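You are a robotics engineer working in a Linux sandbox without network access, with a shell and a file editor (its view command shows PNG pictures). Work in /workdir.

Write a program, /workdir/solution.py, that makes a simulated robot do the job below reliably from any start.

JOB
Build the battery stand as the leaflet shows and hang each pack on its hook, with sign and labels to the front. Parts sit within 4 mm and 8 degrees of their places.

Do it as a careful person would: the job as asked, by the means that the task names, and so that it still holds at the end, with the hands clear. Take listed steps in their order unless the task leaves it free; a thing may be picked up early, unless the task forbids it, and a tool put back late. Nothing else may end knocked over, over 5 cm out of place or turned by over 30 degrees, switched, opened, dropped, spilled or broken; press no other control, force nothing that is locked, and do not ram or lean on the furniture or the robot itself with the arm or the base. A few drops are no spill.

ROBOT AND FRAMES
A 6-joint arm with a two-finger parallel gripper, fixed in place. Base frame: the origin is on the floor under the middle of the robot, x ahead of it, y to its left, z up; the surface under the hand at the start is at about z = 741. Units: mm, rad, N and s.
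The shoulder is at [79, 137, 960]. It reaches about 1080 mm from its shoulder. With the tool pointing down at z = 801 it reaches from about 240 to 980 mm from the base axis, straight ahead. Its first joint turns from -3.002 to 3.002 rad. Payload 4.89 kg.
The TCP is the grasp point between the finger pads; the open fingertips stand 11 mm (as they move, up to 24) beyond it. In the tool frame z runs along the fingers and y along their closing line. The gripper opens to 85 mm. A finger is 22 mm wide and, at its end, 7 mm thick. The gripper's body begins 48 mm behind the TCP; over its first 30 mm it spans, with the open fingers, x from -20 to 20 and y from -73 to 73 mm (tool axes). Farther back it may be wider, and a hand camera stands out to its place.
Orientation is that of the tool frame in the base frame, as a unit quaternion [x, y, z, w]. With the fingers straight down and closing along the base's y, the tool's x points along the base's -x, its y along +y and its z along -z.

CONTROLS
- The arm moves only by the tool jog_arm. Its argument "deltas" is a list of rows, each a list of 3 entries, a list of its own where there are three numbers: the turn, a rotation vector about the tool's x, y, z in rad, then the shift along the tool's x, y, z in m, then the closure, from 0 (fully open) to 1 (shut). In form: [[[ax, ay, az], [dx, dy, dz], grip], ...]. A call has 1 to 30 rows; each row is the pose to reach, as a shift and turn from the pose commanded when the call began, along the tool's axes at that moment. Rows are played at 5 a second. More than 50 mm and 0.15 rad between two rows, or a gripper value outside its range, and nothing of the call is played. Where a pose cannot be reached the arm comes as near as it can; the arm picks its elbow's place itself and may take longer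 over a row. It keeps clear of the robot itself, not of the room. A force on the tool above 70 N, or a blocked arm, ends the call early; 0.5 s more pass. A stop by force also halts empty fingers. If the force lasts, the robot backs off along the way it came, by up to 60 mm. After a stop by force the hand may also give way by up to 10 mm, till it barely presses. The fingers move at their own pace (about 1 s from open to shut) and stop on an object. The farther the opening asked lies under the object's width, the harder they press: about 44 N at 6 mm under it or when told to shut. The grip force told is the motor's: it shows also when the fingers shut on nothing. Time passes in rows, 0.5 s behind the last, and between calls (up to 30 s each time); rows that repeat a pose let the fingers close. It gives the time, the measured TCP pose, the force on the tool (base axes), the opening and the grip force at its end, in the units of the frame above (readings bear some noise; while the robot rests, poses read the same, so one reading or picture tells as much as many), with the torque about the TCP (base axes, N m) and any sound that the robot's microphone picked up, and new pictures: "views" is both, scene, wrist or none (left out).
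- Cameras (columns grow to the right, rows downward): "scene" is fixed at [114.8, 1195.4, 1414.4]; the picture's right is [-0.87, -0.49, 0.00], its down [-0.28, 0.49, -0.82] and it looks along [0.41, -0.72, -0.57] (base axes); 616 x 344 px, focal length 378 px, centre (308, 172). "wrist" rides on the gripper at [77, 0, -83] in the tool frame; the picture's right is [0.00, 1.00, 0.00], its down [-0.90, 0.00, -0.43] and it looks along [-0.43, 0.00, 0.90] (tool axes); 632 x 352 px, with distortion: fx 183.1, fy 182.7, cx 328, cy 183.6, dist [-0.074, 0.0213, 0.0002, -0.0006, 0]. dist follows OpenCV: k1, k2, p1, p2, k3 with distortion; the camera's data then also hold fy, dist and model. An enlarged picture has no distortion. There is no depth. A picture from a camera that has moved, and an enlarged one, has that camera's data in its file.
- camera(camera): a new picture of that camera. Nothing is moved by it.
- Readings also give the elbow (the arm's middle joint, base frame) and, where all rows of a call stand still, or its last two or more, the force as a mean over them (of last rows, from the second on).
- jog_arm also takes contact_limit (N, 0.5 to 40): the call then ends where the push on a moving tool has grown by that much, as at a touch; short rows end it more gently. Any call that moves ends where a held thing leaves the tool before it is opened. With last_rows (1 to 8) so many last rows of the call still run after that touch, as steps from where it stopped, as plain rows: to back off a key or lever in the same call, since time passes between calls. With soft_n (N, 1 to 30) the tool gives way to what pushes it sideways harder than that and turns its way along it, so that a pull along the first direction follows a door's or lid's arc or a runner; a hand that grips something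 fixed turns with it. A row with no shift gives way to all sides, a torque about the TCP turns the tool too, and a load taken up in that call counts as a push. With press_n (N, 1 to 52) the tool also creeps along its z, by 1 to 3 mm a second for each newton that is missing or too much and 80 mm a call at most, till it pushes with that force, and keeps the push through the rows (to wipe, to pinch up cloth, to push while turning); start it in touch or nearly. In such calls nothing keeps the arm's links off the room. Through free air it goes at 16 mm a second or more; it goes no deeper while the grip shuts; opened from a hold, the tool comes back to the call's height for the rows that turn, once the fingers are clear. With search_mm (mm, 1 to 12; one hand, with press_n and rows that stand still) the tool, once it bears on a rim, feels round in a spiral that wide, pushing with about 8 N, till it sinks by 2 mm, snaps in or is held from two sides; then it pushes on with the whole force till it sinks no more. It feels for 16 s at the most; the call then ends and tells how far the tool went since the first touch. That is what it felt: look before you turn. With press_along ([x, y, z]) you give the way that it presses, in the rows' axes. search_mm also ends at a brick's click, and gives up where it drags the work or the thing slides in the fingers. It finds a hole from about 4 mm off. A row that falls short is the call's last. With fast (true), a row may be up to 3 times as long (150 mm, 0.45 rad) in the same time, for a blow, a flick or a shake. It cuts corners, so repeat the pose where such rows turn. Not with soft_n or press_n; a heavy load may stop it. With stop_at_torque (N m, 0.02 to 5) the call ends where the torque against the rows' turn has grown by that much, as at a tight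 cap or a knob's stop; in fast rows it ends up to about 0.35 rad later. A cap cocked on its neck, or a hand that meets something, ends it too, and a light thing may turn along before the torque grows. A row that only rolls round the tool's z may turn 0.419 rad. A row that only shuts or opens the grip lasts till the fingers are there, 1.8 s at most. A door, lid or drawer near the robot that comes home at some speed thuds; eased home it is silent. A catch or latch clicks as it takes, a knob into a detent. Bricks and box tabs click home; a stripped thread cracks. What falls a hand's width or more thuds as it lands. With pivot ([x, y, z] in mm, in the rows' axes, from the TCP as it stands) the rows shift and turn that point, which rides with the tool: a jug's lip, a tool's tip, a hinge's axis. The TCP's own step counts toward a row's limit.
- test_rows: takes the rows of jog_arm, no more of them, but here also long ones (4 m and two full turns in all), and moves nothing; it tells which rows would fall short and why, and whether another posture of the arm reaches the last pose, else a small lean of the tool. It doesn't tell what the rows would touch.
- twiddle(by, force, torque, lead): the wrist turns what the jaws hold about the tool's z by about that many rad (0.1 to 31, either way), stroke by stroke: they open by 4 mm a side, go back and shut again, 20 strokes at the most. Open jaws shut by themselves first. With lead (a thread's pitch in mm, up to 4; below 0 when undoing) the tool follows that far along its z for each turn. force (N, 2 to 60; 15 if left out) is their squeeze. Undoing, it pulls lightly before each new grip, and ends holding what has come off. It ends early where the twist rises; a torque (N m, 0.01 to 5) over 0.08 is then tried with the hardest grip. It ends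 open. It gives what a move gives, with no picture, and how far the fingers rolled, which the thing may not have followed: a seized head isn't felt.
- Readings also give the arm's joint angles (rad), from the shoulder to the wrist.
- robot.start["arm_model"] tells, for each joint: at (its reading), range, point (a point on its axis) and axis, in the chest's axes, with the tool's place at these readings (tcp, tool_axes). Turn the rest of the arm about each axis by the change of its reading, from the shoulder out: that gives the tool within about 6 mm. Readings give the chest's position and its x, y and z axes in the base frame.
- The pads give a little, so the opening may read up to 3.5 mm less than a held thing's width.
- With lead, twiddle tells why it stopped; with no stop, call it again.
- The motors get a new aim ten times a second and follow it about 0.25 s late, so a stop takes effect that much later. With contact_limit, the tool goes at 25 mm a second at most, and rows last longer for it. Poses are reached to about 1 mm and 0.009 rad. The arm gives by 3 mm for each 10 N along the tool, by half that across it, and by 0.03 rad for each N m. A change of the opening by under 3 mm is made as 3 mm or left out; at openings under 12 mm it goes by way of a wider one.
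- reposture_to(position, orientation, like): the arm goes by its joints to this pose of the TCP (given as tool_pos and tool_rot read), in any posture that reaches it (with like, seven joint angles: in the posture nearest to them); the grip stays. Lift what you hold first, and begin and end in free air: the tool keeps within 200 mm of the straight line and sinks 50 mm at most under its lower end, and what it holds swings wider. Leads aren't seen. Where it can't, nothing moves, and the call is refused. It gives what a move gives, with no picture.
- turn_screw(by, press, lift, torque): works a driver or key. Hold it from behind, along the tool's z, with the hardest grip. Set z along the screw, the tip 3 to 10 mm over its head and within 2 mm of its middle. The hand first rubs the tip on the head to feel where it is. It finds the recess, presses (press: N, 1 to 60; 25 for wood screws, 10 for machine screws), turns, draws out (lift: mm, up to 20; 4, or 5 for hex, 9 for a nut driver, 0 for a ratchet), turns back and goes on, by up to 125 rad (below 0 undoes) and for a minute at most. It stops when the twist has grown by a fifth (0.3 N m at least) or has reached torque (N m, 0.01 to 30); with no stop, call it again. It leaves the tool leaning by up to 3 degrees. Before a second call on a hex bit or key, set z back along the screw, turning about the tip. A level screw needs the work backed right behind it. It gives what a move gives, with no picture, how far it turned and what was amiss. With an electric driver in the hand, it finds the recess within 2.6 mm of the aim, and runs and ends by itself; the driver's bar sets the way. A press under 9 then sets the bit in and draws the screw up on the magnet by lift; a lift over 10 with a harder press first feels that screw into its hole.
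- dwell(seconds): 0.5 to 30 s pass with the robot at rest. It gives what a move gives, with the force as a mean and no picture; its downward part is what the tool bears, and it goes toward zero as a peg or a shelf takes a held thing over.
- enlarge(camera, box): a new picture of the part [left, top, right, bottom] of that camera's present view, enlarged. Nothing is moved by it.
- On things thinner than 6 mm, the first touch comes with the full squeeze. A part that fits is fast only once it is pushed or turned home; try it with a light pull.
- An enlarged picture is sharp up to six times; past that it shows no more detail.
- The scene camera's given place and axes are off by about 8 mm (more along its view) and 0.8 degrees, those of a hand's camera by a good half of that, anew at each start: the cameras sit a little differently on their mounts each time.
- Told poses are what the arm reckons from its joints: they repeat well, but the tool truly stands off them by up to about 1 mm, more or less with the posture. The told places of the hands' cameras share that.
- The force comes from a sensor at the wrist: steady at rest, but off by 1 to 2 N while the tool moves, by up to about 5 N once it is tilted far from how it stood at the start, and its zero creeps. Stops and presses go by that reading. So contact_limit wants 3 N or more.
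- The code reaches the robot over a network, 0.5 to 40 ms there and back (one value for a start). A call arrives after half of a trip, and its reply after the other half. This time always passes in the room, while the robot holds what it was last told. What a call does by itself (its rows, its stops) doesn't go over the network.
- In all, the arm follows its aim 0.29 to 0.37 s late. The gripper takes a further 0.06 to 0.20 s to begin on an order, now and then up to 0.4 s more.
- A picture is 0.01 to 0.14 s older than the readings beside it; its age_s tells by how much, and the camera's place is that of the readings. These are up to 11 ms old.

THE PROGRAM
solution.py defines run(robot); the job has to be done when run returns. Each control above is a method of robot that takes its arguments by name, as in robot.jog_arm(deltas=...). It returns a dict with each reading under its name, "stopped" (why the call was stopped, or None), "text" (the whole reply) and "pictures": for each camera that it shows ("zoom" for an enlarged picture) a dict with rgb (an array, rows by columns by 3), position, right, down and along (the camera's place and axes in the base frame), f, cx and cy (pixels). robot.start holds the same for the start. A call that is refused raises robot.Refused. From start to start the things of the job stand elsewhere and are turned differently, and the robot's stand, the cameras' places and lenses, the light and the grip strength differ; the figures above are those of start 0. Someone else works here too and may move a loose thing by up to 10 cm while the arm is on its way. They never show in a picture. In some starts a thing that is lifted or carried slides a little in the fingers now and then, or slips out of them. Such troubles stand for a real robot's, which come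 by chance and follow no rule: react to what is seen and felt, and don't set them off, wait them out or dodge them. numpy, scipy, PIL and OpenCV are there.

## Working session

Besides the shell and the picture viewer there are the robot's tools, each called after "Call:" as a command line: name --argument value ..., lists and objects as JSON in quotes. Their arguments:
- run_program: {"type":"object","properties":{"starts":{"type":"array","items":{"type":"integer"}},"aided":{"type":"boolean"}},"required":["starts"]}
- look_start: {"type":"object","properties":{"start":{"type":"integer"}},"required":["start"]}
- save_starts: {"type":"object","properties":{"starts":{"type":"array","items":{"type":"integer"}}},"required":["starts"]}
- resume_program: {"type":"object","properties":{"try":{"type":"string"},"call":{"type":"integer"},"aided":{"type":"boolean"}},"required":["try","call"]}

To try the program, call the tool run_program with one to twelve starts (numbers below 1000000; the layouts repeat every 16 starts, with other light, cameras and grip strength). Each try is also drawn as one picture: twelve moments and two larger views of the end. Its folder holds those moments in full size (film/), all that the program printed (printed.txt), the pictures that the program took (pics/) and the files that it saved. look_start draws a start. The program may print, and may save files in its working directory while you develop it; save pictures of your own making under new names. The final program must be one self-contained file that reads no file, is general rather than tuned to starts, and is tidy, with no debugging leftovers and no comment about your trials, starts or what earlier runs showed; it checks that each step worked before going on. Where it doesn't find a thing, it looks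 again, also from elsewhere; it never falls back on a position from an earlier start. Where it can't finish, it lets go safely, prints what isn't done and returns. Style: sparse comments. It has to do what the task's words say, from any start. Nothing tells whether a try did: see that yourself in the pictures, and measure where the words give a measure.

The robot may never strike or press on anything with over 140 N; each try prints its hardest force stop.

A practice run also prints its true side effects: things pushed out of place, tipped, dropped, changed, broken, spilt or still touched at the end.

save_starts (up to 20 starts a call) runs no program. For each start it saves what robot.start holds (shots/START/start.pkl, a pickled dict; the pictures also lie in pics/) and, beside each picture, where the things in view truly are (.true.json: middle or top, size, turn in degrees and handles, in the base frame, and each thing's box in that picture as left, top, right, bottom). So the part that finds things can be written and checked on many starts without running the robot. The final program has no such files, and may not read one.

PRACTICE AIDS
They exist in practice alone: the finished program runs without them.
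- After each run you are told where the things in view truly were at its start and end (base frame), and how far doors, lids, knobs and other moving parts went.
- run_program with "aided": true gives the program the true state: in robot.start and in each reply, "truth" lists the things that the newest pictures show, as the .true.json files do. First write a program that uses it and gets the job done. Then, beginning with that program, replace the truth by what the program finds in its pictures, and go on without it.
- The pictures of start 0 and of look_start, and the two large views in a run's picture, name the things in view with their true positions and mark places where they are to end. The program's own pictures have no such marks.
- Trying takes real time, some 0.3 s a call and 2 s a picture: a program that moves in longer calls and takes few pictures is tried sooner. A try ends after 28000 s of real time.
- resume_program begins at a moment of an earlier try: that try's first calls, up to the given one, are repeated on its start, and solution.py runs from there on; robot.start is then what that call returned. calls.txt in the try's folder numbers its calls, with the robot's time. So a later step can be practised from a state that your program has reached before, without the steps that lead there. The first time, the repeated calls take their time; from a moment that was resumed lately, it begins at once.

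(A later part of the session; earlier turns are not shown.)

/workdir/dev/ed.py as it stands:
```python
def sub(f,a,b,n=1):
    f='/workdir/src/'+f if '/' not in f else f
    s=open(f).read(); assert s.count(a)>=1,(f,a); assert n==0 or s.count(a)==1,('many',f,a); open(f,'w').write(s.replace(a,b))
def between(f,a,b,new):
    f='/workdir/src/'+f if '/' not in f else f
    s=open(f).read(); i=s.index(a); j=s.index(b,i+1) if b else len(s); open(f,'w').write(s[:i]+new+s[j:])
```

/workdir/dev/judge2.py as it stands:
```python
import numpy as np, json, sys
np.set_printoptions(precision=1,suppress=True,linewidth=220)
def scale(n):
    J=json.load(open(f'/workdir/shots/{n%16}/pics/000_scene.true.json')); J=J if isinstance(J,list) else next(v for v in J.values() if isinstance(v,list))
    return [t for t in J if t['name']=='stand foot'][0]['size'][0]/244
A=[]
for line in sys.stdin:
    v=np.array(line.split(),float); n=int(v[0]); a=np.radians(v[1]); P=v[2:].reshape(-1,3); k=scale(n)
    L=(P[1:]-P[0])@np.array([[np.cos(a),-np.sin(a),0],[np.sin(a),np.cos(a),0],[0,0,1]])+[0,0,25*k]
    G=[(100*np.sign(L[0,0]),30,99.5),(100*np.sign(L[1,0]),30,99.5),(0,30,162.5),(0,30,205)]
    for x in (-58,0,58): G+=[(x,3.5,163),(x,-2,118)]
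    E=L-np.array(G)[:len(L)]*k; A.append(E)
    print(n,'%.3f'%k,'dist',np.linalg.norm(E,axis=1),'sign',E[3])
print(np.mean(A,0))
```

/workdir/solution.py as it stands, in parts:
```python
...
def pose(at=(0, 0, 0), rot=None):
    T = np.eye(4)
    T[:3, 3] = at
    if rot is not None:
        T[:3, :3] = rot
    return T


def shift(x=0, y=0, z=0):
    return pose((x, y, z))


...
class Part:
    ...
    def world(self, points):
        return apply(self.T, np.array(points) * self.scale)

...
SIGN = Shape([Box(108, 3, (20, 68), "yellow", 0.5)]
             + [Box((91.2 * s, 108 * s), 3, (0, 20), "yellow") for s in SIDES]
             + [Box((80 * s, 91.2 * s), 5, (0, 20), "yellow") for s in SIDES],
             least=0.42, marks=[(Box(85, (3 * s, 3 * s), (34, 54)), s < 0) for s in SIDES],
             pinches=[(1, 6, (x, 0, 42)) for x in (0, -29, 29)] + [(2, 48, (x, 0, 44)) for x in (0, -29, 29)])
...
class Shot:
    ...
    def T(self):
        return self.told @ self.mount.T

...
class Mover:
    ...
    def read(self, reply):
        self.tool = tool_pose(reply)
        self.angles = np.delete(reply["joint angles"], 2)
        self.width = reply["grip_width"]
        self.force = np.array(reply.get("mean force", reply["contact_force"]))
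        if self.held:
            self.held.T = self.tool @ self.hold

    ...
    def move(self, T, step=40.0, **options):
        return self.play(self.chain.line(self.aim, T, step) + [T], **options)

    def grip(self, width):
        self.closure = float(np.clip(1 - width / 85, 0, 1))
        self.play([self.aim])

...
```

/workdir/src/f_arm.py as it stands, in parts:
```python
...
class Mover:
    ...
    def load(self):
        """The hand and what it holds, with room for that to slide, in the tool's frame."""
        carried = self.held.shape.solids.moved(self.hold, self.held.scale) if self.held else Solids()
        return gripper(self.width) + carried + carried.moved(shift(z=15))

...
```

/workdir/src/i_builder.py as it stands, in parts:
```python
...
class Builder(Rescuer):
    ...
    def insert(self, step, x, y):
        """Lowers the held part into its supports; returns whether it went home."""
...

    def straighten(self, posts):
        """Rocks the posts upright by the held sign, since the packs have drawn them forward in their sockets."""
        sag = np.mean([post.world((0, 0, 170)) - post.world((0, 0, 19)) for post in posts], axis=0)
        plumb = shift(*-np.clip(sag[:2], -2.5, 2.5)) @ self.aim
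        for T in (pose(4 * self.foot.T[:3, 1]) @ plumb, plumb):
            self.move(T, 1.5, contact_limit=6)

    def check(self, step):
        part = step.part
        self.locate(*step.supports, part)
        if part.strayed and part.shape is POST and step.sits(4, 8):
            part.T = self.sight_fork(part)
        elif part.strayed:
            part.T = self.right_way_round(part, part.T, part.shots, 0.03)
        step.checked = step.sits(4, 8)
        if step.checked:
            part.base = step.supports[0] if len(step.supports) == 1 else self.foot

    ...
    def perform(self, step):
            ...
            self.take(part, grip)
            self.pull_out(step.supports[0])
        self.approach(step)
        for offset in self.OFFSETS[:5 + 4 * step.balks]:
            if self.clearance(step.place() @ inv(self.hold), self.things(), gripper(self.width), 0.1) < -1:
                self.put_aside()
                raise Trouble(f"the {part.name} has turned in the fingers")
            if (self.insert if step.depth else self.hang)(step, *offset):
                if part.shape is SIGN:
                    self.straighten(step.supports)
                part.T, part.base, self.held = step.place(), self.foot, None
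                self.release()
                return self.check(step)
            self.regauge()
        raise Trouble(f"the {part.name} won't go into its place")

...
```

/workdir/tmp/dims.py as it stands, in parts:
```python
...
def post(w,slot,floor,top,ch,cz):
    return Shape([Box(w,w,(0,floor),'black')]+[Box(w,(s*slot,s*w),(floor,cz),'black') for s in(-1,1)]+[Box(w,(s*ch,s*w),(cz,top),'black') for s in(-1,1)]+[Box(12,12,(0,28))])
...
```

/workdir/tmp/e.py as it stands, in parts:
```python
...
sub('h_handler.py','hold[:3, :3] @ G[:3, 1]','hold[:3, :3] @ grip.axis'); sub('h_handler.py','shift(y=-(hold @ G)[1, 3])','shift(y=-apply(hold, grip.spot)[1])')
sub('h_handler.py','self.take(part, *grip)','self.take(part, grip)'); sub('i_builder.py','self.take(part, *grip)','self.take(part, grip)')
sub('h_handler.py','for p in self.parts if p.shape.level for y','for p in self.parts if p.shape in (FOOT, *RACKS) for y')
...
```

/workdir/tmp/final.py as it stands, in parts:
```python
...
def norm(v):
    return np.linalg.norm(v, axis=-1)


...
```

```bash
cd /workdir && cat src/c_kit.py | sed -n 1,97p && cat dev/ed.py
```

```text
# ---------------------------------------------------------------- the kit, at scale 1

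HOOK_PLACES = {"orange": -58, "green": 0, "blue": 58}
HOLE = np.array([0, 0, 82])
PEG = [(0, -72, 12.2), (0, -64, 11.7), (0, -48.5, 8), (0, -32.5, 8)]


def pocket(x, y, inner, top):
    a, b = inner
    return ([Box(a + 3, (s * b, s * (b + 3)), (8, top), "wood", frame=shift(x, y)) for s in SIDES]
            + [Box((s * a, s * (a + 3)), b, (8, top), "wood", frame=shift(x, y)) for s in SIDES])


FOOT = Shape([Box(122, 58, (0, 12), "red", 1.3)]
             + [Box(12.3, 12.3, (12, 50), "black", frame=shift(100 * s, 30)) for s in SIDES],
             least=0.48, level=True)
POST = Shape([Box(8, 8, (0, 137), "black")] + [Box(8, (3.4 * s, 8 * s), (137, 175), "black") for s in SIDES],
             least=0.35, twin=True,
             pinches=[(axis, 16, (0, 0, z)) for z in (140, 120, 95, 167, 30, 8) for axis in (1, 0)])
SLOT = Shape([], least=0.22, outlines=[((x, 3.4 * s, z), (end, 3.4 * s, 175), -s * Y, "black") for s in SIDES
                                       for x, z, end in ((-8, 175, 8), (-8, 165, -8), (8, 165, 8))])
BAR = Shape([Box(109.2, 3, (0, 22), "white", 0.5)]
            + [Box((109.2 * s, 121 * s), 5.7, (0, 22), "white", 1.0) for s in SIDES]
            + [Box(1.6, 3, (22, 27), "white", frame=shift(x + 12.5 * s))
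               for x in HOOK_PLACES.values() for s in SIDES],
            least=0.3, twin=True,
            pinches=[(1, 6, (x, 0, 18.5)) for x in (0, -29, 29)]
            + [(2, 22, (x, 0, 11)) for x in (-29, 29, -110, 110)])
HOOK = Shape([Box(8, 6.5, (20, 28), "steel", 0.6),
              Box(2, (-4, -50), (6, 10), "steel", 2),
              Box(2, (2, -11), 2, "steel", 2, shift(0, -48.5, 8) @ turn(-X * 13.5 * DEG))]
             + [Box(8, (3.5 * s, 6.5 * s), (0, 20), "steel") for s in SIDES],
             least=0.3, pinches=[(1, 13, (0, 0, 22.5)), (0, 16, (0, 0, 20)), (2, 28, (0, 0, 14))])
SIGN = Shape([Box(108, 3, (20, 68), "yellow", 0.5)]
             + [Box((91.2 * s, 108 * s), 3, (0, 20), "yellow") for s in SIDES]
             + [Box((80 * s, 91.2 * s), 5, (0, 20), "yellow") for s in SIDES],
             least=0.42, marks=[(Box(85, (3 * s, 3 * s), (34, 54)), s < 0) for s in SIDES],
             pinches=[(1, 6, (x, 0, 42)) for x in (0, -29, 29)] + [(2, 48, (x, 0, 44)) for x in (0, -29, 29)])
PACKS = {paint: Shape([Box(24, 1.5, (0, 92), paint, 0.4), Box(23, 8, (0, 60))], least=0.42,
                      pinches=[(1, 3, (18 * s, 0, 74)) for s in SIDES] + [(0, 48, (0, 0, z)) for z in (50, 30)],
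                      marks=[(Box(x, (1.5 * s, 1.5 * s), z), busy) for s in SIDES for x, z, busy in (
                          (19, (64, 72), s < 0), (7, (76, 89), True),
                          ((9, 21), (77, 88), False), ((-9, -21), (77, 88), False))])
         for paint in HOOK_PLACES}
FRAME_BOARD = Shape([Box(135, 85, (0, 8), "wood", 0.8)] + pocket(0, 0, (108.6, 5.6), 21)
                    + pocket(0, -62, (121.6, 6.4), 14)
                    + pocket(-50, 60, (8.6, 8.6), 36) + pocket(50, 60, (8.6, 8.6), 36), least=0.2, level=True)
HOOK_BOARD = Shape([Box(120, 90, (0, 8), "wood", 0.8), Box(102, (-18, -12), (8, 42), "wood", 0.5)]
                   + [box for x in (-78, 0, 78) for box in pocket(x, 55, (24.6, 8.6), 26)],
                   least=0.2, level=True)

# Where the parts come on their boards.
RACKS = {FRAME_BOARD: [("post", POST, (-50, 60, 8)), ("post", POST, (50, 60, 8)),
                       ("cross bar", BAR, (0, -62, 8)), ("sign", SIGN, (0, 0, 8))],
         HOOK_BOARD: [("hook", HOOK, (x, -15, 22)) for x in (-78, 0, 78)]
         + [(f"{paint} pack", PACKS[paint], (x, 55, 8)) for paint, x in zip(PACKS, (0, 78, -78))]}

LEAFLET = Shape([Box(209, (0, 2), (0, 297), "white", frame=shift(0, -93, 2.5) @ turn(-X * 28 * DEG)),
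                 Box(208, (-15, 96), (0, 130)), Box(208, (48, 90), (0, 250))], least=0.35, level=True)
# Bounds on the wall and its shelf, from the middle of the table, which is midway between the boards.
WALL = Shape([Box(1500, (335, 600), (0, 1200)), Box(1500, (45, 600), (625, 1200))])
TABLE = Shape([Box(2000, 2000, (-200, 0))])
PEDESTAL = Shape([Box((-160, 170), 150, (0, 1000))])
TABLE_HEIGHT, TABLE_SIZE = 741, np.array([1200, 700])

CAMERA = pose((77, 0.5, -83.2), np.array([[0, 1, 0], [-0.9027, 0, -0.4303], [-0.4303, 0, 0.9027]]).T)
OPEN_HAND = Solids.of([Box(20, 78, (-90, 25)), Box((-56, 108), 24, (-130, -70))])
OPEN_FINGERS = Shape([], outlines=[line for s in SIDES for line in (
    ((-11, 42.5 * s, -24), (-11, 42.5 * s, 4), -s * Y, "black"),
    ((-5, 42.7 * s, 11), (5, 42.7 * s, 11), -s * Y, "black"),
    ((11, 48.95 * s, -1), (11, 48.95 * s, 5), s * Y, "black"),
    ((10, 43.5 * s, 8.35), (10, 48.5 * s, 8.35), Z, "black"),
    ((16, 9 * s, -51.75), (16, 15 * s, -51.75), Z, "black"))])


def fingertip(width):
    """How far the fingertips stand beyond the TCP at this opening."""
    return np.sqrt(57.15 ** 2 - (width / 2 - 5) ** 2) - 32.7


@functools.lru_cache(maxsize=200)
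def gripper(width):
    """The bulk of the hand and its camera at this opening, in the tool's frame."""
    y, z = width / 2, fingertip(width)
    boxes = [Box(20, 20, (-52, -62)), Box(31, 43, (-60, -80)), Box(40, 43, (-80, -150)),
             Box((-46, 42), 42, (-150, -300)), Box((-56, -30), 19, (-79, -121)),
             Box(18, 23, (-29, -1), frame=CAMERA), Box((30, 75), 15, (-98, -128))]
    for s in SIDES:
        boxes += [Box(11, (s * y, s * (y + 6.5)), (z - 4, z - 38)),
                  Box(7, (s * y, s * (y + 6.5)), (z, z - 4)),
                  Box(8, (s * (y + 6), s * (y + 13)), (z - 10, z - 40)),
                  Box(20, (s * (y + 1), s * (y + 16)), (z - 37, -62)),
                  Box(15, (s * (y + 10), s * (y + 34)), (z - 45, z - 68)),
                  Box(15, (s * 20, s * max(y + 34, 65)), (z - 68, -90))]
    return Solids.of(boxes)
def sub(f,a,b,n=1):
    f='/workdir/src/'+f if '/' not in f else f
    s=open(f).read(); assert s.count(a)>=1,(f,a); assert n==0 or s.count(a)==1,('many',f,a); open(f,'w').write(s.replace(a,b))
def between(f,a,b,new):
    f='/workdir/src/'+f if '/' not in f else f
    s=open(f).read(); i=s.index(a); j=s.index(b,i+1) if b else len(s); open(f,'w').write(s[:i]+new+s[j:])
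```

```bash
cd /workdir && python - <<'E'
import sys; sys.path.insert(0,'dev')
from ed import *
between('i_builder.py','    def straighten(self, posts):','    def check(self, step):','''    def straighten(self, posts):
        """Pushes the posts, which the packs draw forward in their sockets, back by the sign, and eases off."""
        sag = np.mean([post.world((0, 0, 170)) - post.world((0, 0, 19)) for post in posts], axis=0)
        plumb, back = shift(*-np.clip(sag[:2], -2.5, 2.5)) @ self.aim, self.foot.T[:3, 1]
        self.move(plumb, 1.5, contact_limit=6)
        self.grip(self.width + 12)
        self.move(pose(11.5 * back) @ plumb, 1.5, contact_limit=4)
        self.move(pose(-2 * back) @ plumb, 0.7)

''')
sub('i_builder.py','''                if part.shape is SIGN:
                    self.straighten(step.supports)
                part.T, part.base, self.held = step.place(), self.foot, None
''','''                part.T, part.base, self.held = step.place(), self.foot, None
                if part.shape is SIGN:
                    self.straighten(step.supports)
''')
E
cat src/*.py > solution.py && python -c "import ast;ast.parse(open('solution.py').read())" && grep -nE 'open\(|pickle|truth|Image' solution.py; awk 'length>120' solution.py; python -m pyflakes solution.py 2>&1 | head; diff solution.py keep/solution_final057.py; cp solution.py keep/solution_063.py; cp -r src keep/src063
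```

```text
python3.13: No module named pyflakes
1832c1832
<         """Pushes the posts, which the packs draw forward in their sockets, back by the sign, and eases off."""
---
>         """Rocks the posts upright by the held sign, since the packs have drawn them forward in their sockets."""
1834,1838c1834,1836
<         plumb, back = shift(*-np.clip(sag[:2], -2.5, 2.5)) @ self.aim, self.foot.T[:3, 1]
<         self.move(plumb, 1.5, contact_limit=6)
<         self.grip(self.width + 12)
<         self.move(pose(11.5 * back) @ plumb, 1.5, contact_limit=4)
<         self.move(pose(-2 * back) @ plumb, 0.7)
---
>         plumb = shift(*-np.clip(sag[:2], -2.5, 2.5)) @ self.aim
>         for T in (pose(4 * self.foot.T[:3, 1]) @ plumb, plumb):
>             self.move(T, 1.5, contact_limit=6)
1879d1876
<                 part.T, part.base, self.held = step.place(), self.foot, None
1881a1879
>                 part.T, part.base, self.held = step.place(), self.foot, None
```

Call:
run_program --starts '[5010,5011,5012,5013,5014,5015,5016,5017,5020,5021,5022,5023]'

```text
start 5010: the program ran to its end; ended at 1268 s after 766 calls; force stops 0; side effects: none; picture: runs/063_start5010/film.png
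truly, at the start (base frame, mm): stand foot middle [546.0, 248.0, 756.0], turned 132.0 degrees; forked post middle [690.0, 582.0, 826.0], turned -98.0 degrees; forked post middle [677.0, 484.0, 826.0], turned -98.0 degrees; cross bar middle [588.0, 397.0, 745.0], turned 175.0 degrees; header sign middle [625.0, 541.0, 773.0], turned -98.0 degrees; display hook middle [534.0, 35.0, 767.0], turned -88.0 degrees; battery pack middle [630.0, -39.0, 785.0], turned -88.0 degrees; display hook middle [536.0, -42.0, 767.0], turned -88.0 degrees; battery pack middle [632.0, -116.0, 785.0], turned -88.0 degrees; display hook middle [538.0, -118.0, 767.0], turned -88.0 degrees; battery pack middle [628.0, 38.0, 785.0], turned -88.0 degrees
truly, at the end (base frame, mm): stand foot middle [596.0, 233.0, 756.0], turned 132.0 degrees; forked post middle [640.0, 141.0, 830.0], turned -48.0 degrees; forked post middle [509.0, 287.0, 830.0], turned -48.0 degrees; cross bar middle [575.0, 214.0, 892.0], turned 132.0 degrees; header sign middle [575.0, 215.0, 933.0], turned 132.0 degrees; display hook middle [633.0, 188.0, 892.0], turned 132.0 degrees; battery pack middle [636.0, 191.0, 849.0], turned 132.0 degrees; display hook middle [594.0, 232.0, 892.0], turned 132.0 degrees; battery pack middle [597.0, 235.0, 849.0], turned 133.0 degrees; display hook middle [556.0, 273.0, 892.0], turned 132.0 degrees; battery pack middle [559.0, 276.0, 849.0], turned 131.0 degrees; hook and battery board middle [573.0, -41.0, 752.0], turned -88.0 degrees
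Trying again: the post slipped out of the fingers.
Trying again: the post slipped out of the fingers.
The stand is built and the packs hang on their hooks.

start 5011: the program ran to its end; ended at 864 s after 571 calls; force stops 0; side effects: none; picture: runs/063_start5011/film.png
truly, at the start (base frame, mm): stand foot middle [565.0, 221.0, 754.0], turned 129.0 degrees; forked post middle [433.0, 560.0, 822.0], turned -47.0 degrees; forked post middle [498.0, 490.0, 822.0], turned -47.0 degrees; cross bar middle [379.0, 445.0, 751.0], turned -47.0 degrees; header sign middle [423.0, 486.0, 771.0], turned -47.0 degrees; display hook middle [731.0, 103.0, 765.0], turned -47.0 degrees; battery pack middle [850.0, 112.0, 782.0], turned -47.0 degrees; display hook middle [782.0, 49.0, 765.0], turned -47.0 degrees; battery pack middle [901.0, 57.0, 782.0], turned -47.0 degrees; display hook middle [833.0, -6.0, 765.0], turned -47.0 degrees; battery pack middle [799.0, 167.0, 782.0], turned -47.0 degrees; frame parts board middle [423.0, 486.0, 748.0], turned -47.0 degrees
truly, at the end (base frame, mm): stand foot middle [565.0, 221.0, 754.0], turned 129.0 degrees; forked post middle [604.0, 128.0, 826.0], turned -51.0 degrees; forked post middle [482.0, 277.0, 826.0], turned -51.0 degrees; cross bar middle [543.0, 203.0, 887.0], turned -51.0 degrees; header sign middle [544.0, 202.0, 928.0], turned 129.0 degrees; display hook middle [598.0, 175.0, 887.0], turned 129.0 degrees; battery pack middle [602.0, 178.0, 845.0], turned 129.0 degrees; display hook middle [563.0, 218.0, 887.0], turned 129.0 degrees; battery pack middle [566.0, 221.0, 845.0], turned 130.0 degrees; display hook middle [527.0, 262.0, 887.0], turned 129.0 degrees; battery pack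 middle [532.0, 265.0, 845.0], turned 129.0 degrees; frame parts board middle [423.0, 486.0, 748.0], turned -47.0 degrees
The stand is built and the packs hang on their hooks.

start 5012: the program ran to its end; ended at 800 s after 560 calls; force stops 0; side effects: none; picture: runs/063_start5012/film.png
truly, at the start (base frame, mm): stand foot middle [412.0, 454.0, 766.0], turned -58.0 degrees; forked post middle [262.0, 787.0, 836.0], turned -47.0 degrees; forked post middle [330.0, 714.0, 836.0], turned -47.0 degrees; cross bar middle [207.0, 668.0, 762.0], turned -47.0 degrees; header sign middle [252.0, 710.0, 783.0], turned -47.0 degrees; display hook middle [594.0, 304.0, 776.0], turned -44.0 degrees; battery pack middle [716.0, 319.0, 795.0], turned -44.0 degrees; display hook middle [650.0, 250.0, 776.0], turned -44.0 degrees; battery pack middle [772.0, 265.0, 795.0], turned -44.0 degrees; display hook middle [705.0, 196.0, 776.0], turned -44.0 degrees; battery pack middle [660.0, 373.0, 795.0], turned -44.0 degrees; frame parts board middle [252.0, 710.0, 759.0], turned -47.0 degrees; stand leaflet middle [443.0, 824.0, 873.0], turned -46.0 degrees
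truly, at the end (base frame, mm): stand foot middle [412.0, 454.0, 766.0], turned -58.0 degrees; forked post middle [491.0, 385.0, 840.0], turned -58.0 degrees; forked post middle [384.0, 554.0, 840.0], turned -58.0 degrees; cross bar middle [438.0, 469.0, 903.0], turned -58.0 degrees; header sign middle [437.0, 469.0, 945.0], turned -58.0 degrees; display hook middle [384.0, 504.0, 904.0], turned -58.0 degrees; battery pack middle [381.0, 501.0, 859.0], turned -57.0 degrees; display hook middle [415.0, 455.0, 903.0], turned -58.0 degrees; battery pack middle [411.0, 453.0, 859.0], turned -58.0 degrees; display hook middle [446.0, 406.0, 903.0], turned -58.0 degrees; battery pack middle [442.0, 404.0, 859.0], turned -58.0 degrees; hook and battery board middle [678.0, 280.0, 762.0], turned -44.0 degrees
The stand is built and the packs hang on their hooks.

start 5013: the program ran to its end; ended at 892 s after 583 calls; force stops 0; side effects: none; picture: runs/063_start5013/film.png
truly, at the start (base frame, mm): stand foot middle [528.0, 340.0, 756.0], turned 80.0 degrees; forked post middle [581.0, 674.0, 823.0], turned -86.0 degrees; forked post middle [587.0, 580.0, 823.0], turned -86.0 degrees; cross bar middle [469.0, 620.0, 753.0], turned -86.0 degrees; header sign middle [527.0, 624.0, 772.0], turned -86.0 degrees; display hook middle [500.0, 131.0, 766.0], turned -89.0 degrees; battery pack middle [593.0, 60.0, 783.0], turned -89.0 degrees; display hook middle [502.0, 58.0, 766.0], turned -89.0 degrees; battery pack middle [595.0, -14.0, 783.0], turned -89.0 degrees; display hook middle [504.0, -16.0, 766.0], turned -89.0 degrees; battery pack middle [591.0, 134.0, 783.0], turned -89.0 degrees; hook and battery board middle [541.0, 59.0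, 752.0], turned -89.0 degrees
truly, at the end (base frame, mm): stand foot middle [528.0, 340.0, 756.0], turned 80.0 degrees; forked post middle [485.0, 252.0, 826.0], turned -100.0 degrees; forked post middle [517.0, 438.0, 826.0], turned -100.0 degrees; cross bar middle [501.0, 345.0, 886.0], turned -100.0 degrees; header sign middle [501.0, 345.0, 926.0], turned 80.0 degrees; display hook middle [516.0, 287.0, 887.0], turned 80.0 degrees; battery pack middle [521.0, 286.0, 845.0], turned 80.0 degrees; display hook middle [525.0, 340.0, 887.0], turned 80.0 degrees; battery pack middle [529.0, 340.0, 845.0], turned 80.0 degrees; display hook middle [535.0, 394.0, 887.0], turned 80.0 degrees; battery pack middle [539.0, 393.0, 845.0], turned 80.0 degrees
The stand is built and the packs hang on their hooks.

start 5014: the program ran to its end; ended at 844 s after 571 calls; force stops 0; side effects: none; picture: runs/063_start5014/film.png
truly, at the start (base frame, mm): stand foot middle [663.0, 211.0, 766.0], turned 23.0 degrees; forked post middle [792.0, 540.0, 835.0], turned -86.0 degrees; forked post middle [798.0, 443.0, 835.0], turned -86.0 degrees; cross bar middle [677.0, 484.0, 763.0], turned -86.0 degrees; header sign middle [737.0, 488.0, 783.0], turned -86.0 degrees; display hook middle [669.0, 6.0, 776.0], turned -94.0 degrees; battery pack middle [757.0, -76.0, 794.0], turned -94.0 degrees; display hook middle [664.0, -70.0, 776.0], turned -94.0 degrees; battery pack middle [752.0, -152.0, 794.0], turned -94.0 degrees; display hook middle [658.0, -146.0, 776.0], turned -94.0 degrees; battery pack middle [762.0, 0.0, 794.0], turned -94.0 degrees
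truly, at the end (base frame, mm): stand foot middle [663.0, 211.0, 766.0], turned 23.0 degrees; forked post middle [563.0, 200.0, 839.0], turned -157.0 degrees; forked post middle [742.0, 275.0, 839.0], turned -157.0 degrees; cross bar middle [653.0, 238.0, 900.0], turned -157.0 degrees; header sign middle [652.0, 237.0, 941.0], turned 23.0 degrees; display hook middle [611.0, 192.0, 901.0], turned 23.0 degrees; battery pack middle [612.0, 188.0, 857.0], turned 23.0 degrees; display hook middle [663.0, 214.0, 901.0], turned 23.0 degrees; battery pack middle [664.0, 210.0, 857.0], turned 23.0 degrees; display hook middle [714.0, 235.0, 901.0], turned 23.0 degrees; battery pack middle [716.0, 231.0, 857.0], turned 23.0 degrees
The stand is built and the packs hang on their hooks.

start 5015: the program ran to its end; ended at 848 s after 564 calls; force stops 0; side effects: none; picture: runs/063_start5015/film.png
truly, at the start (base frame, mm): stand foot middle [603.0, 443.0, 754.0], turned 20.0 degrees; forked post middle [669.0, 737.0, 819.0], turned -87.0 degrees; forked post middle [674.0, 645.0, 819.0], turned -87.0 degrees; cross bar middle [559.0, 685.0, 750.0], turned -87.0 degrees; header sign middle [616.0, 688.0, 769.0], turned -87.0 degrees; display hook middle [586.0, 200.0, 764.0], turned -88.0 degrees; battery pack middle [678.0, 132.0, 781.0], turned -88.0 degrees; display hook middle [589.0, 128.0, 764.0], turned -88.0 degrees; battery pack middle [681.0, 59.0, 781.0], turned -88.0 degrees; display hook middle [592.0, 56.0, 764.0], turned -88.0 degrees; battery pack middle [675.0, 204.0, 781.0], turned -88.0 degrees; hook and battery board middle [627.0, 130.0, 750.0], turned -88.0 degrees
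truly, at the end (base frame, mm): stand foot middle [603.0, 443.0, 754.0], turned 20.0 degrees; forked post middle [506.0, 437.0, 823.0], turned -160.0 degrees; forked post middle [681.0, 500.0, 823.0], turned -160.0 degrees; cross bar middle [593.0, 468.0, 881.0], turned -160.0 degrees; header sign middle [594.0, 467.0, 921.0], turned 20.0 degrees; display hook middle [551.0, 427.0, 882.0], turned 20.0 degrees; battery pack middle [553.0, 423.0, 841.0], turned 20.0 degrees; display hook middle [602.0, 445.0, 882.0], turned 20.0 degrees; battery pack middle [604.0, 441.0, 841.0], turned 20.0 degrees; display hook middle [652.0, 463.0, 882.0], turned 20.0 degrees; battery pack middle [654.0, 460.0, 841.0], turned 19.0 degrees; hook and battery board middle [627.0, 130.0, 750.0], turned -88.0 degrees
The stand is built and the packs hang on their hooks.

start 5016: the program ran to its end; ended at 867 s after 581 calls; force stops 0; side effects: none; picture: runs/063_start5016/film.png
truly, at the start (base frame, mm): stand foot middle [216.0, 609.0, 766.0], turned 51.0 degrees; forked post middle [61.0, 920.0, 832.0], turned -48.0 degrees; forked post middle [122.0, 850.0, 832.0], turned -48.0 degrees; cross bar middle [7.0, 810.0, 763.0], turned -48.0 degrees; header sign middle [50.0, 848.0, 782.0], turned -48.0 degrees; display hook middle [333.0, 478.0, 776.0], turned -53.0 degrees; battery pack middle [448.0, 473.0, 793.0], turned -53.0 degrees; display hook middle [376.0, 420.0, 776.0], turned -53.0 degrees; battery pack middle [491.0, 415.0, 793.0], turned -53.0 degrees; display hook middle [420.0, 362.0, 776.0], turned -53.0 degrees; battery pack middle [405.0, 531.0, 793.0], turned -53.0 degrees; hook and battery board middle [407.0, 443.0, 762.0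], turned -53.0 degrees
truly, at the end (base frame, mm): stand foot middle [216.0, 609.0, 766.0], turned 51.0 degrees; forked post middle [136.0, 553.0, 835.0], turned -129.0 degrees; forked post middle [253.0, 698.0, 835.0], turned -129.0 degrees; cross bar middle [196.0, 626.0, 894.0], turned -129.0 degrees; header sign middle [196.0, 624.0, 933.0], turned 51.0 degrees; display hook middle [181.0, 568.0, 894.0], turned 51.0 degrees; battery pack middle [185.0, 566.0, 853.0], turned 51.0 degrees; display hook middle [215.0, 610.0, 894.0], turned 51.0 degrees; battery pack middle [218.0, 608.0, 853.0], turned 51.0 degrees; display hook middle [248.0, 652.0, 894.0], turned 51.0 degrees; battery pack middle [252.0, 649.0, 853.0], turned 51.0 degrees; hook and battery board middle [407.0, 443.0, 762.0], turned -53.0 degrees
The stand is built and the packs hang on their hooks.

start 5017: the program ran to its end; ended at 882 s after 610 calls; force stops 0; side effects: none; picture: runs/063_start5017/film.png
truly, at the start (base frame, mm): stand foot middle [470.0, -357.0, 770.0], turned -122.0 degrees; forked post middle [788.0, -197.0, 836.0], turned -134.0 degrees; forked post middle [723.0, -264.0, 836.0], turned -134.0 degrees; cross bar middle [673.0, -152.0, 767.0], turned -134.0 degrees; header sign middle [715.0, -192.0, 786.0], turned -134.0 degrees; display hook middle [341.0, -505.0, 780.0], turned -136.0 degrees; battery pack middle [351.0, -620.0, 797.0], turned -136.0 degrees; display hook middle [288.0, -556.0, 780.0], turned -136.0 degrees; battery pack middle [299.0, -671.0, 797.0], turned -136.0 degrees; display hook middle [236.0, -607.0, 780.0], turned -136.0 degrees; battery pack middle [403.0, -569.0, 797.0], turned -136.0 degrees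; frame parts board middle [715.0, -192.0, 763.0], turned -134.0 degrees
truly, at the end (base frame, mm): stand foot middle [470.0, -357.0, 770.0], turned -122.0 degrees; forked post middle [444.0, -451.0, 840.0], turned -122.0 degrees; forked post middle [543.0, -292.0, 840.0], turned -122.0 degrees; cross bar middle [494.0, -371.0, 898.0], turned -122.0 degrees; header sign middle [493.0, -371.0, 938.0], turned -122.0 degrees; display hook middle [501.0, -313.0, 899.0], turned -122.0 degrees; battery pack middle [497.0, -310.0, 858.0], turned -122.0 degrees; display hook middle [473.0, -358.0, 899.0], turned -122.0 degrees; battery pack middle [469.0, -355.0, 858.0], turned -122.0 degrees; display hook middle [444.0, -404.0, 899.0], turned -122.0 degrees; battery pack middle [440.0, -401.0, 858.0], turned -122.0 degrees; hook and battery board middle [315.0, -583.0, 766.0], turned -135.0 degrees
Looking again: the foot is not where it seemed to be.
The stand is built and the packs hang on their hooks.

start 5020: the program ran to its end; ended at 1205 s after 723 calls; force stops 0; side effects: none; picture: runs/063_start5020/film.png
truly, at the start (base frame, mm): stand foot middle [543.0, 322.0, 761.0], turned 83.0 degrees; forked post middle [655.0, 648.0, 832.0], turned -91.0 degrees; forked post middle [653.0, 548.0, 832.0], turned -91.0 degrees; cross bar middle [532.0, 600.0, 758.0], turned -91.0 degrees; header sign middle [594.0, 599.0, 778.0], turned -91.0 degrees; display hook middle [546.0, 89.0, 772.0], turned -87.0 degrees; battery pack middle [647.0, 17.0, 790.0], turned -87.0 degrees; display hook middle [551.0, 11.0, 772.0], turned -87.0 degrees; battery pack middle [652.0, -61.0, 790.0], turned -87.0 degrees; display hook middle [556.0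, -67.0, 772.0], turned -87.0 degrees; battery pack middle [642.0, 95.0, 790.0], turned -87.0 degrees; frame parts board middle [594.0, 599.0, 754.0], turned -91.0 degrees
truly, at the end (base frame, mm): stand foot middle [543.0, 322.0, 761.0], turned 83.0 degrees; forked post middle [501.0, 227.0, 836.0], turned -97.0 degrees; forked post middle [525.0, 425.0, 836.0], turned -97.0 degrees; cross bar middle [513.0, 326.0, 899.0], turned -97.0 degrees; header sign middle [514.0, 325.0, 941.0], turned 83.0 degrees; display hook middle [533.0, 266.0, 900.0], turned 83.0 degrees; battery pack middle [537.0, 265.0, 855.0], turned 83.0 degrees; display hook middle [540.0, 323.0, 900.0], turned 83.0 degrees; battery pack middle [544.0, 323.0, 855.0], turned 83.0 degrees; display hook middle [547.0, 380.0, 900.0], turned 83.0 degrees; battery pack middle [552.0, 380.0, 855.0], turned 83.0 degrees
Trying again: the post slipped out of the fingers.
Trying again: the sign slipped out of the fingers.
The stand is built and the packs hang on their hooks.

start 5021: the program ran to its end; ended at 1093 s after 683 calls; force stops 0; side effects: none; picture: runs/063_start5021/film.png
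truly, at the start (base frame, mm): stand foot middle [617.0, 316.0, 754.0], turned 176.0 degrees; forked post middle [702.0, 611.0, 820.0], turned -106.0 degrees; forked post middle [675.0, 520.0, 820.0], turned -106.0 degrees; cross bar middle [592.0, 558.0, 751.0], turned 69.0 degrees; header sign middle [634.0, 581.0, 770.0], turned -106.0 degrees; display hook middle [544.0, 112.0, 764.0], turned -99.0 degrees; battery pack middle [622.0, 26.0, 781.0], turned -99.0 degrees; display hook middle [533.0, 40.0, 764.0], turned -99.0 degrees; battery pack middle [611.0, -47.0, 781.0], turned -99.0 degrees; display hook middle [521.0, -32.0, 764.0], turned -99.0 degrees; battery pack middle [634.0, 98.0, 781.0], turned -99.0 degrees; hook and battery board middle [571.0, 34.0, 750.0], turned -99.0 degrees
truly, at the end (base frame, mm): stand foot middle [617.0, 316.0, 754.0], turned 176.0 degrees; forked post middle [709.0, 282.0, 824.0], turned 176.0 degrees; forked post middle [521.0, 295.0, 824.0], turned 176.0 degrees; cross bar middle [615.0, 289.0, 883.0], turned -4.0 degrees; header sign middle [616.0, 289.0, 923.0], turned 176.0 degrees; display hook middle [671.0, 310.0, 884.0], turned 176.0 degrees; battery pack middle [672.0, 314.0, 842.0], turned 176.0 degrees; display hook middle [616.0, 314.0, 884.0], turned 176.0 degrees; battery pack middle [616.0, 318.0, 842.0], turned 175.0 degrees; display hook middle [562.0, 317.0, 884.0], turned 176.0 degrees; battery pack middle [563.0, 322.0, 842.0], turned 176.0 degrees
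Trying again: the sign slipped out of the fingers.
The stand is built and the packs hang on their hooks.

start 5022: the program ran to its end; ended at 1207 s after 795 calls; force stops 0; side effects: none; picture: runs/063_start5022/film.png
truly, at the start (base frame, mm): stand foot middle [553.0, 426.0, 766.0], turned 26.0 degrees; forked post middle [577.0, 785.0, 832.0], turned -87.0 degrees; forked post middle [582.0, 692.0, 832.0], turned -87.0 degrees; cross bar middle [466.0, 732.0, 763.0], turned -87.0 degrees; header sign middle [524.0, 735.0, 782.0], turned -87.0 degrees; display hook middle [514.0, 251.0, 776.0], turned -87.0 degrees; battery pack middle [608.0, 184.0, 793.0], turned -87.0 degrees; display hook middle [518.0, 178.0, 776.0], turned -87.0 degrees; battery pack middle [612.0, 111.0, 793.0], turned -87.0 degrees; display hook middle [522.0, 105.0, 776.0], turned -87.0 degrees; battery pack middle [604.0, 257.0, 793.0], turned -87.0 degrees; hook and battery board middle [557.0, 181.0, 762.0], turned -87.0 degrees
truly, at the end (base frame, mm): stand foot middle [553.0, 426.0, 766.0], turned 26.0 degrees; forked post middle [457.0, 410.0, 836.0], turned -154.0 degrees; forked post middle [625.0, 492.0, 836.0], turned -154.0 degrees; cross bar middle [541.0, 451.0, 895.0], turned -154.0 degrees; header sign middle [541.0, 450.0, 934.0], turned 26.0 degrees; display hook middle [503.0, 405.0, 895.0], turned 26.0 degrees; battery pack middle [505.0, 400.0, 853.0], turned 24.0 degrees; display hook middle [552.0, 429.0, 895.0], turned 26.0 degrees; battery pack middle [555.0, 425.0, 853.0], turned 25.0 degrees; display hook middle [601.0, 452.0, 895.0], turned 26.0 degrees; battery pack middle [604.0, 448.0, 853.0], turned 26.0 degrees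; hook and battery board middle [557.0, 181.0, 762.0], turned -86.0 degrees
The stand is built and the packs hang on their hooks.

start 5023: the program ran to its end; ended at 845 s after 557 calls; force stops 0; side effects: none; picture: runs/063_start5023/film.png
truly, at the start (base frame, mm): stand foot middle [436.0, 507.0, 765.0], turned 167.0 degrees; forked post middle [545.0, 809.0, 834.0], turned -84.0 degrees; forked post middle [555.0, 712.0, 834.0], turned -84.0 degrees; cross bar middle [432.0, 748.0, 761.0], turned -84.0 degrees; header sign middle [492.0, 755.0, 781.0], turned -84.0 degrees; display hook middle [509.0, 276.0, 775.0], turned -92.0 degrees; battery pack middle [600.0, 197.0, 793.0], turned -92.0 degrees; display hook middle [507.0, 200.0, 775.0], turned -92.0 degrees; battery pack middle [598.0, 121.0, 793.0], turned -92.0 degrees; display hook middle [504.0, 124.0, 775.0], turned -92.0 degrees; battery pack middle [603.0, 273.0, 793.0], turned -92.0 degrees; hook and battery board middle [547.0, 199.0, 761.0], turned -92.0 degrees
truly, at the end (base frame, mm): stand foot middle [436.0, 507.0, 765.0], turned 167.0 degrees; forked post middle [524.0, 457.0, 837.0], turned 167.0 degrees; forked post middle [335.0, 501.0, 837.0], turned 167.0 degrees; cross bar middle [430.0, 479.0, 899.0], turned 167.0 degrees; header sign middle [430.0, 479.0, 940.0], turned 167.0 degrees; display hook middle [490.0, 491.0, 900.0], turned 167.0 degrees; battery pack middle [491.0, 497.0, 856.0], turned 167.0 degrees; display hook middle [435.0, 504.0, 900.0], turned 167.0 degrees; battery pack middle [437.0, 509.0, 856.0], turned 167.0 degrees; display hook middle [381.0, 517.0, 900.0], turned 167.0 degrees; battery pack middle [382.0, 522.0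, 856.0], turned 168.0 degrees
The stand is built and the packs hang on their hooks.
```

```bash
cd /workdir && python dev/judge2.py <<'E'
5010 132 596 233 756 640 141 830 509 287 830 575 214 892 575 215 933 633 188 892 636 191 849 594 232 892 597 235 849 556 273 892 559 276 849
5011 129 565 221 754 604 128 826 482 277 826 543 203 887 544 202 928 598 175 887 602 178 845 563 218 887 566 221 845 527 262 887 532 265 845
5012 -58 412 454 766 491 385 840 384 554 840 438 469 903 437 469 945 384 504 904 381 501 859 415 455 903 411 453 859 446 406 903 442 404 859
5013 80 528 340 756 485 252 826 517 438 826 501 345 886 501 345 926 516 287 887 521 286 845 525 340 887 529 340 845 535 394 887 539 393 845
5014 23 663 211 766 563 200 839 742 275 839 653 238 900 652 237 941 611 192 901 612 188 857 663 214 901 664 210 857 714 235 901 716 231 857
5015 20 603 443 754 506 437 823 681 500 823 593 468 881 594 467 921 551 427 882 553 423 841 602 445 882 604 441 841 652 463 882 654 460 841
5016 51 216 609 766 136 553 835 253 698 835 196 626 894 196 624 933 181 568 894 185 566 853 215 610 894 218 608 853 248 652 894 252 649 853
5017 -122 470 -357 770 444 -451 840 543 -292 840 494 -371 898 493 -371 938 501 -313 899 497 -310 858 473 -358 899 469 -355 858 444 -404 899 440 -401 858
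5020 83 543 322 761 501 227 836 525 425 836 513 326 899 514 325 941 533 266 900 537 265 855 540 323 900 544 323 855 547 380 900 552 380 855
5021 176 617 316 754 709 282 824 521 295 824 615 289 883 616 289 923 671 310 884 672 314 842 616 314 884 616 318 842 562 317 884 563 322 842
5022 26 553 426 766 457 410 836 625 492 836 541 451 895 541 450 934 503 405 895 505 400 853 552 429 895 555 425 853 601 452 895 604 448 853
5023 167 436 507 765 524 457 837 335 501 837 430 479 899 430 479 940 490 491 900 491 497 856 435 504 900 437 509 856 381 517 900 382 522 856
E
ls runs/063_start5010 runs/063_start5010/film
```

```text
5010 0.984 dist [1.1 1.2 1.4 2.  1.4 1.8 1.4 1.7 0.8 1.7] sign [ 0.7 -1.9 -0. ]
5011 0.963 dist [0.9 0.7 0.8 1.8 0.7 1.7 1.1 1.9 0.4 1.7] sign [-1.6 -0.6  0.6]
5012 0.996 dist [1.  0.7 1.1 0.9 1.1 1.6 1.  0.8 1.1 1.1] sign [ 0.5 -0.7 -0.3]
5013 0.943 dist [1.2 0.6 0.9 0.9 1.2 1.5 1.1 1.6 1.3 1.5] sign [ 0.2 -0.8  0.3]
5014 0.971 dist [1.  1.4 1.5 0.9 1.5 1.  1.6 1.1 1.6 0.8] sign [ 0.  -0.9  0.2]
5015 0.926 dist [0.6 0.9 1.3 2.2 0.8 0.9 1.1 1.  1.5 0.9] sign [-0.2 -2.2  0.3]
5016 0.930 dist [1.3 0.9 1.8 3.1 1.9 1.6 1.9 0.8 1.2 1.1] sign [-0.9 -2.9 -0.5]
5017 0.934 dist [0.5 0.8 1.  1.2 0.5 1.1 0.8 1.6 0.7 1.5] sign [-0.3 -1.1 -0.2]
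5020 1.000 dist [0.8 0.7 0.6 1.  1.6 1.6 1.2 1.9 1.1 1.2] sign [-0.6 -0.9  0. ]
5021 0.939 dist [0.7 0.7 1.1 1.5 1.2 0.9 1.6 1.3 0.8 0.8] sign [-0.9 -1.2  0.1]
5022 0.934 dist [0.5 0.5 0.6 1.2 0.2 0.6 0.4 1.4 1.  1.5] sign [-0.3 -1.2 -0.2]
5023 0.975 dist [0.9 1.1 0.8 1.  0.5 1.  0.6 0.6 1.1 0.8] sign [-0.5 -0.6 -0.6]
[[ 0.1 -0.4  0.1]
 [-0.  -0.5  0.1]
 [ 0.1 -0.6  0.2]
 [-0.3 -1.2 -0. ]
 [ 0.2 -0.6  0.4]
 [ 0.2  0.   0.8]
 [ 0.2 -0.6  0.3]
 [ 0.3  0.3  0.8]
 [-0.1 -0.6  0.3]
 [-0.1 -0.1  0.8]]
runs/063_start5010:
calls.txt
film
film.png
pics
printed.txt
solution.py

runs/063_start5010/film:
00_0s.png
01_67s.png
02_97s.png
03_165s.png
04_242s.png
05_307s.png
06_430s.png
07_535s.png
08_748s.png
09_1025s.png
10_1137s.png
11_1268s.png
```

```bash
cd /workdir && ls dev tmp | head -80; ls runs/063_start5010/pics | tail -12
```

```text
dev:
base0.py
brief.sh
bump.py
collect.py
collect2.py
collect3.py
drop.py
drop2.py
ed.py
exp_sign.py
flip.py
judge.py
judge2.py
leaf.py
lib.py
log.py
mkresume.py
mont.py
odd.sh
p3010.py
phantom.py
proto.py
side.py
span.sh
survey.py
t_415.py
t_419.py
t_alike.py
t_bridge.py
t_camo.py
t_col.py
t_conf.py
t_ex1.py
t_exam.py
t_exam2.py
t_exam3.py
t_find.py
t_leaf.py
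t_pres.py
t_pres2.py
t_pres3.py
t_regauge.py
t_rescue.py
t_rescue2.py
t_rescue3.py
t_rescue4.py
t_rescue5.py
t_sl.py
t_slot.py
t_spot.py
t_start.py
t_survey.py
t_tell.py
t_tell2.py
tab.py
tile.py

tmp:
a.png
b.png
b.py
c.png
cal.py
dims.py
e.py
ends032.png
ex1.pkl
ex2.pkl
exam3.txt
f.txt
far.png
final.py
g.py
l.py
leaf_new.png
m0.png
m1.png
n.txt
near.png
810_zoom.json
810_zoom.png
811_zoom.json
811_zoom.png
812_zoom.json
812_zoom.png
813_zoom.json
813_zoom.png
814_zoom.json
814_zoom.png
815_zoom.json
815_zoom.png
```

View /workdir/runs/063_start5010/film.png

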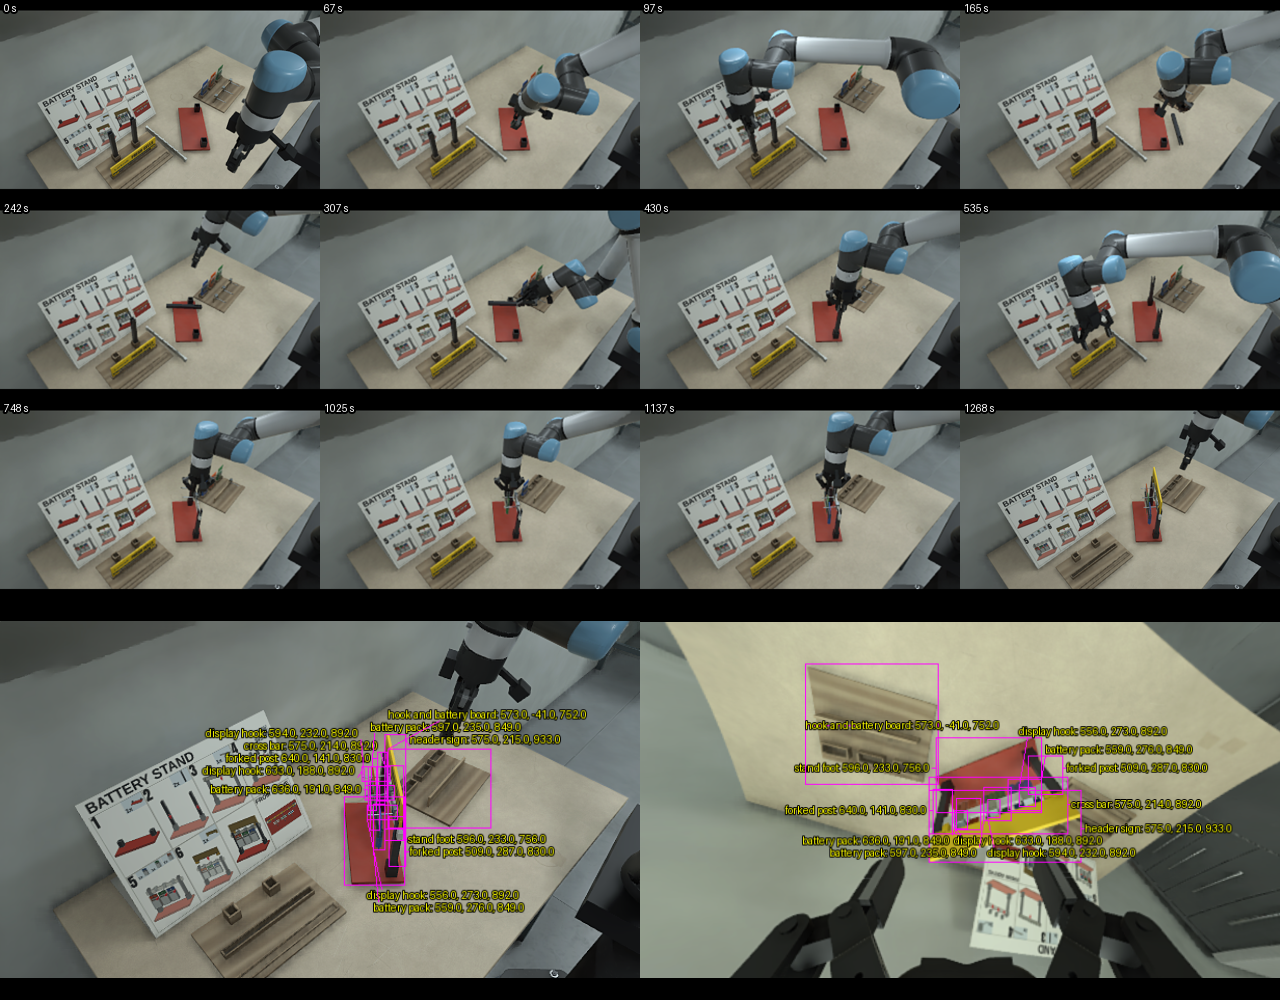

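```bash
cd /workdir && cat > tmp/ends.py <<'E'
import sys,glob,json,numpy as np
from PIL import Image, ImageDraw
run=sys.argv[1]
F={5010:(132,596,233),5011:(129,565,221),5012:(-58,412,454),5013:(80,528,340),5014:(23,663,211),5015:(20,603,443),5016:(51,216,609),5017:(-122,470,-357),5020:(83,543,322),5021:(176,617,316),5022:(26,553,426),5023:(167,436,507)}
W,H=400,230
M=Image.new('RGB',(W*4,H*6))
for k,(n,(a,x,y)) in enumerate(F.items()):
    a=np.radians(a); front=np.array([np.sin(a),-np.cos(a),0]); c=np.array([x,y,890.])
    js=sorted(glob.glob(f'runs/{run}_start{n}/pics/*.json'),key=lambda f:int(f.split('/')[-1].split('_')[0]))[-26:]
    rows=[]
    for j in js:
        J=json.load(open(j)); p=np.array(J['position']); d=p-c; im=Image.open(j[:-5]+'.png')
        span=im.size[0]/J.get('f',J.get('fx',300))*np.linalg.norm(d)
        rows.append((d@front/np.linalg.norm(d),span,j,np.linalg.norm(d)>700))
    for s in (0,1):
        r=[q for q in rows if q[3]==bool(s)]
        if not r: continue
        b=max(r,key=lambda q:q[0]-abs(np.log(q[1]/380)))
        im=Image.open(b[2][:-5]+'.png'); im.thumbnail((W,H)); M.paste(im,((k%2*2+s)*W,k//2*H)); ImageDraw.Draw(M).text(((k%2*2+s)*W+3,k//2*H+3),f'{n} front.{b[0]:.2f}',fill=(255,0,255))
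M.save(f'tmp/ends{run}.png')
E
python tmp/ends.py 063
```

```text
(no output)
```

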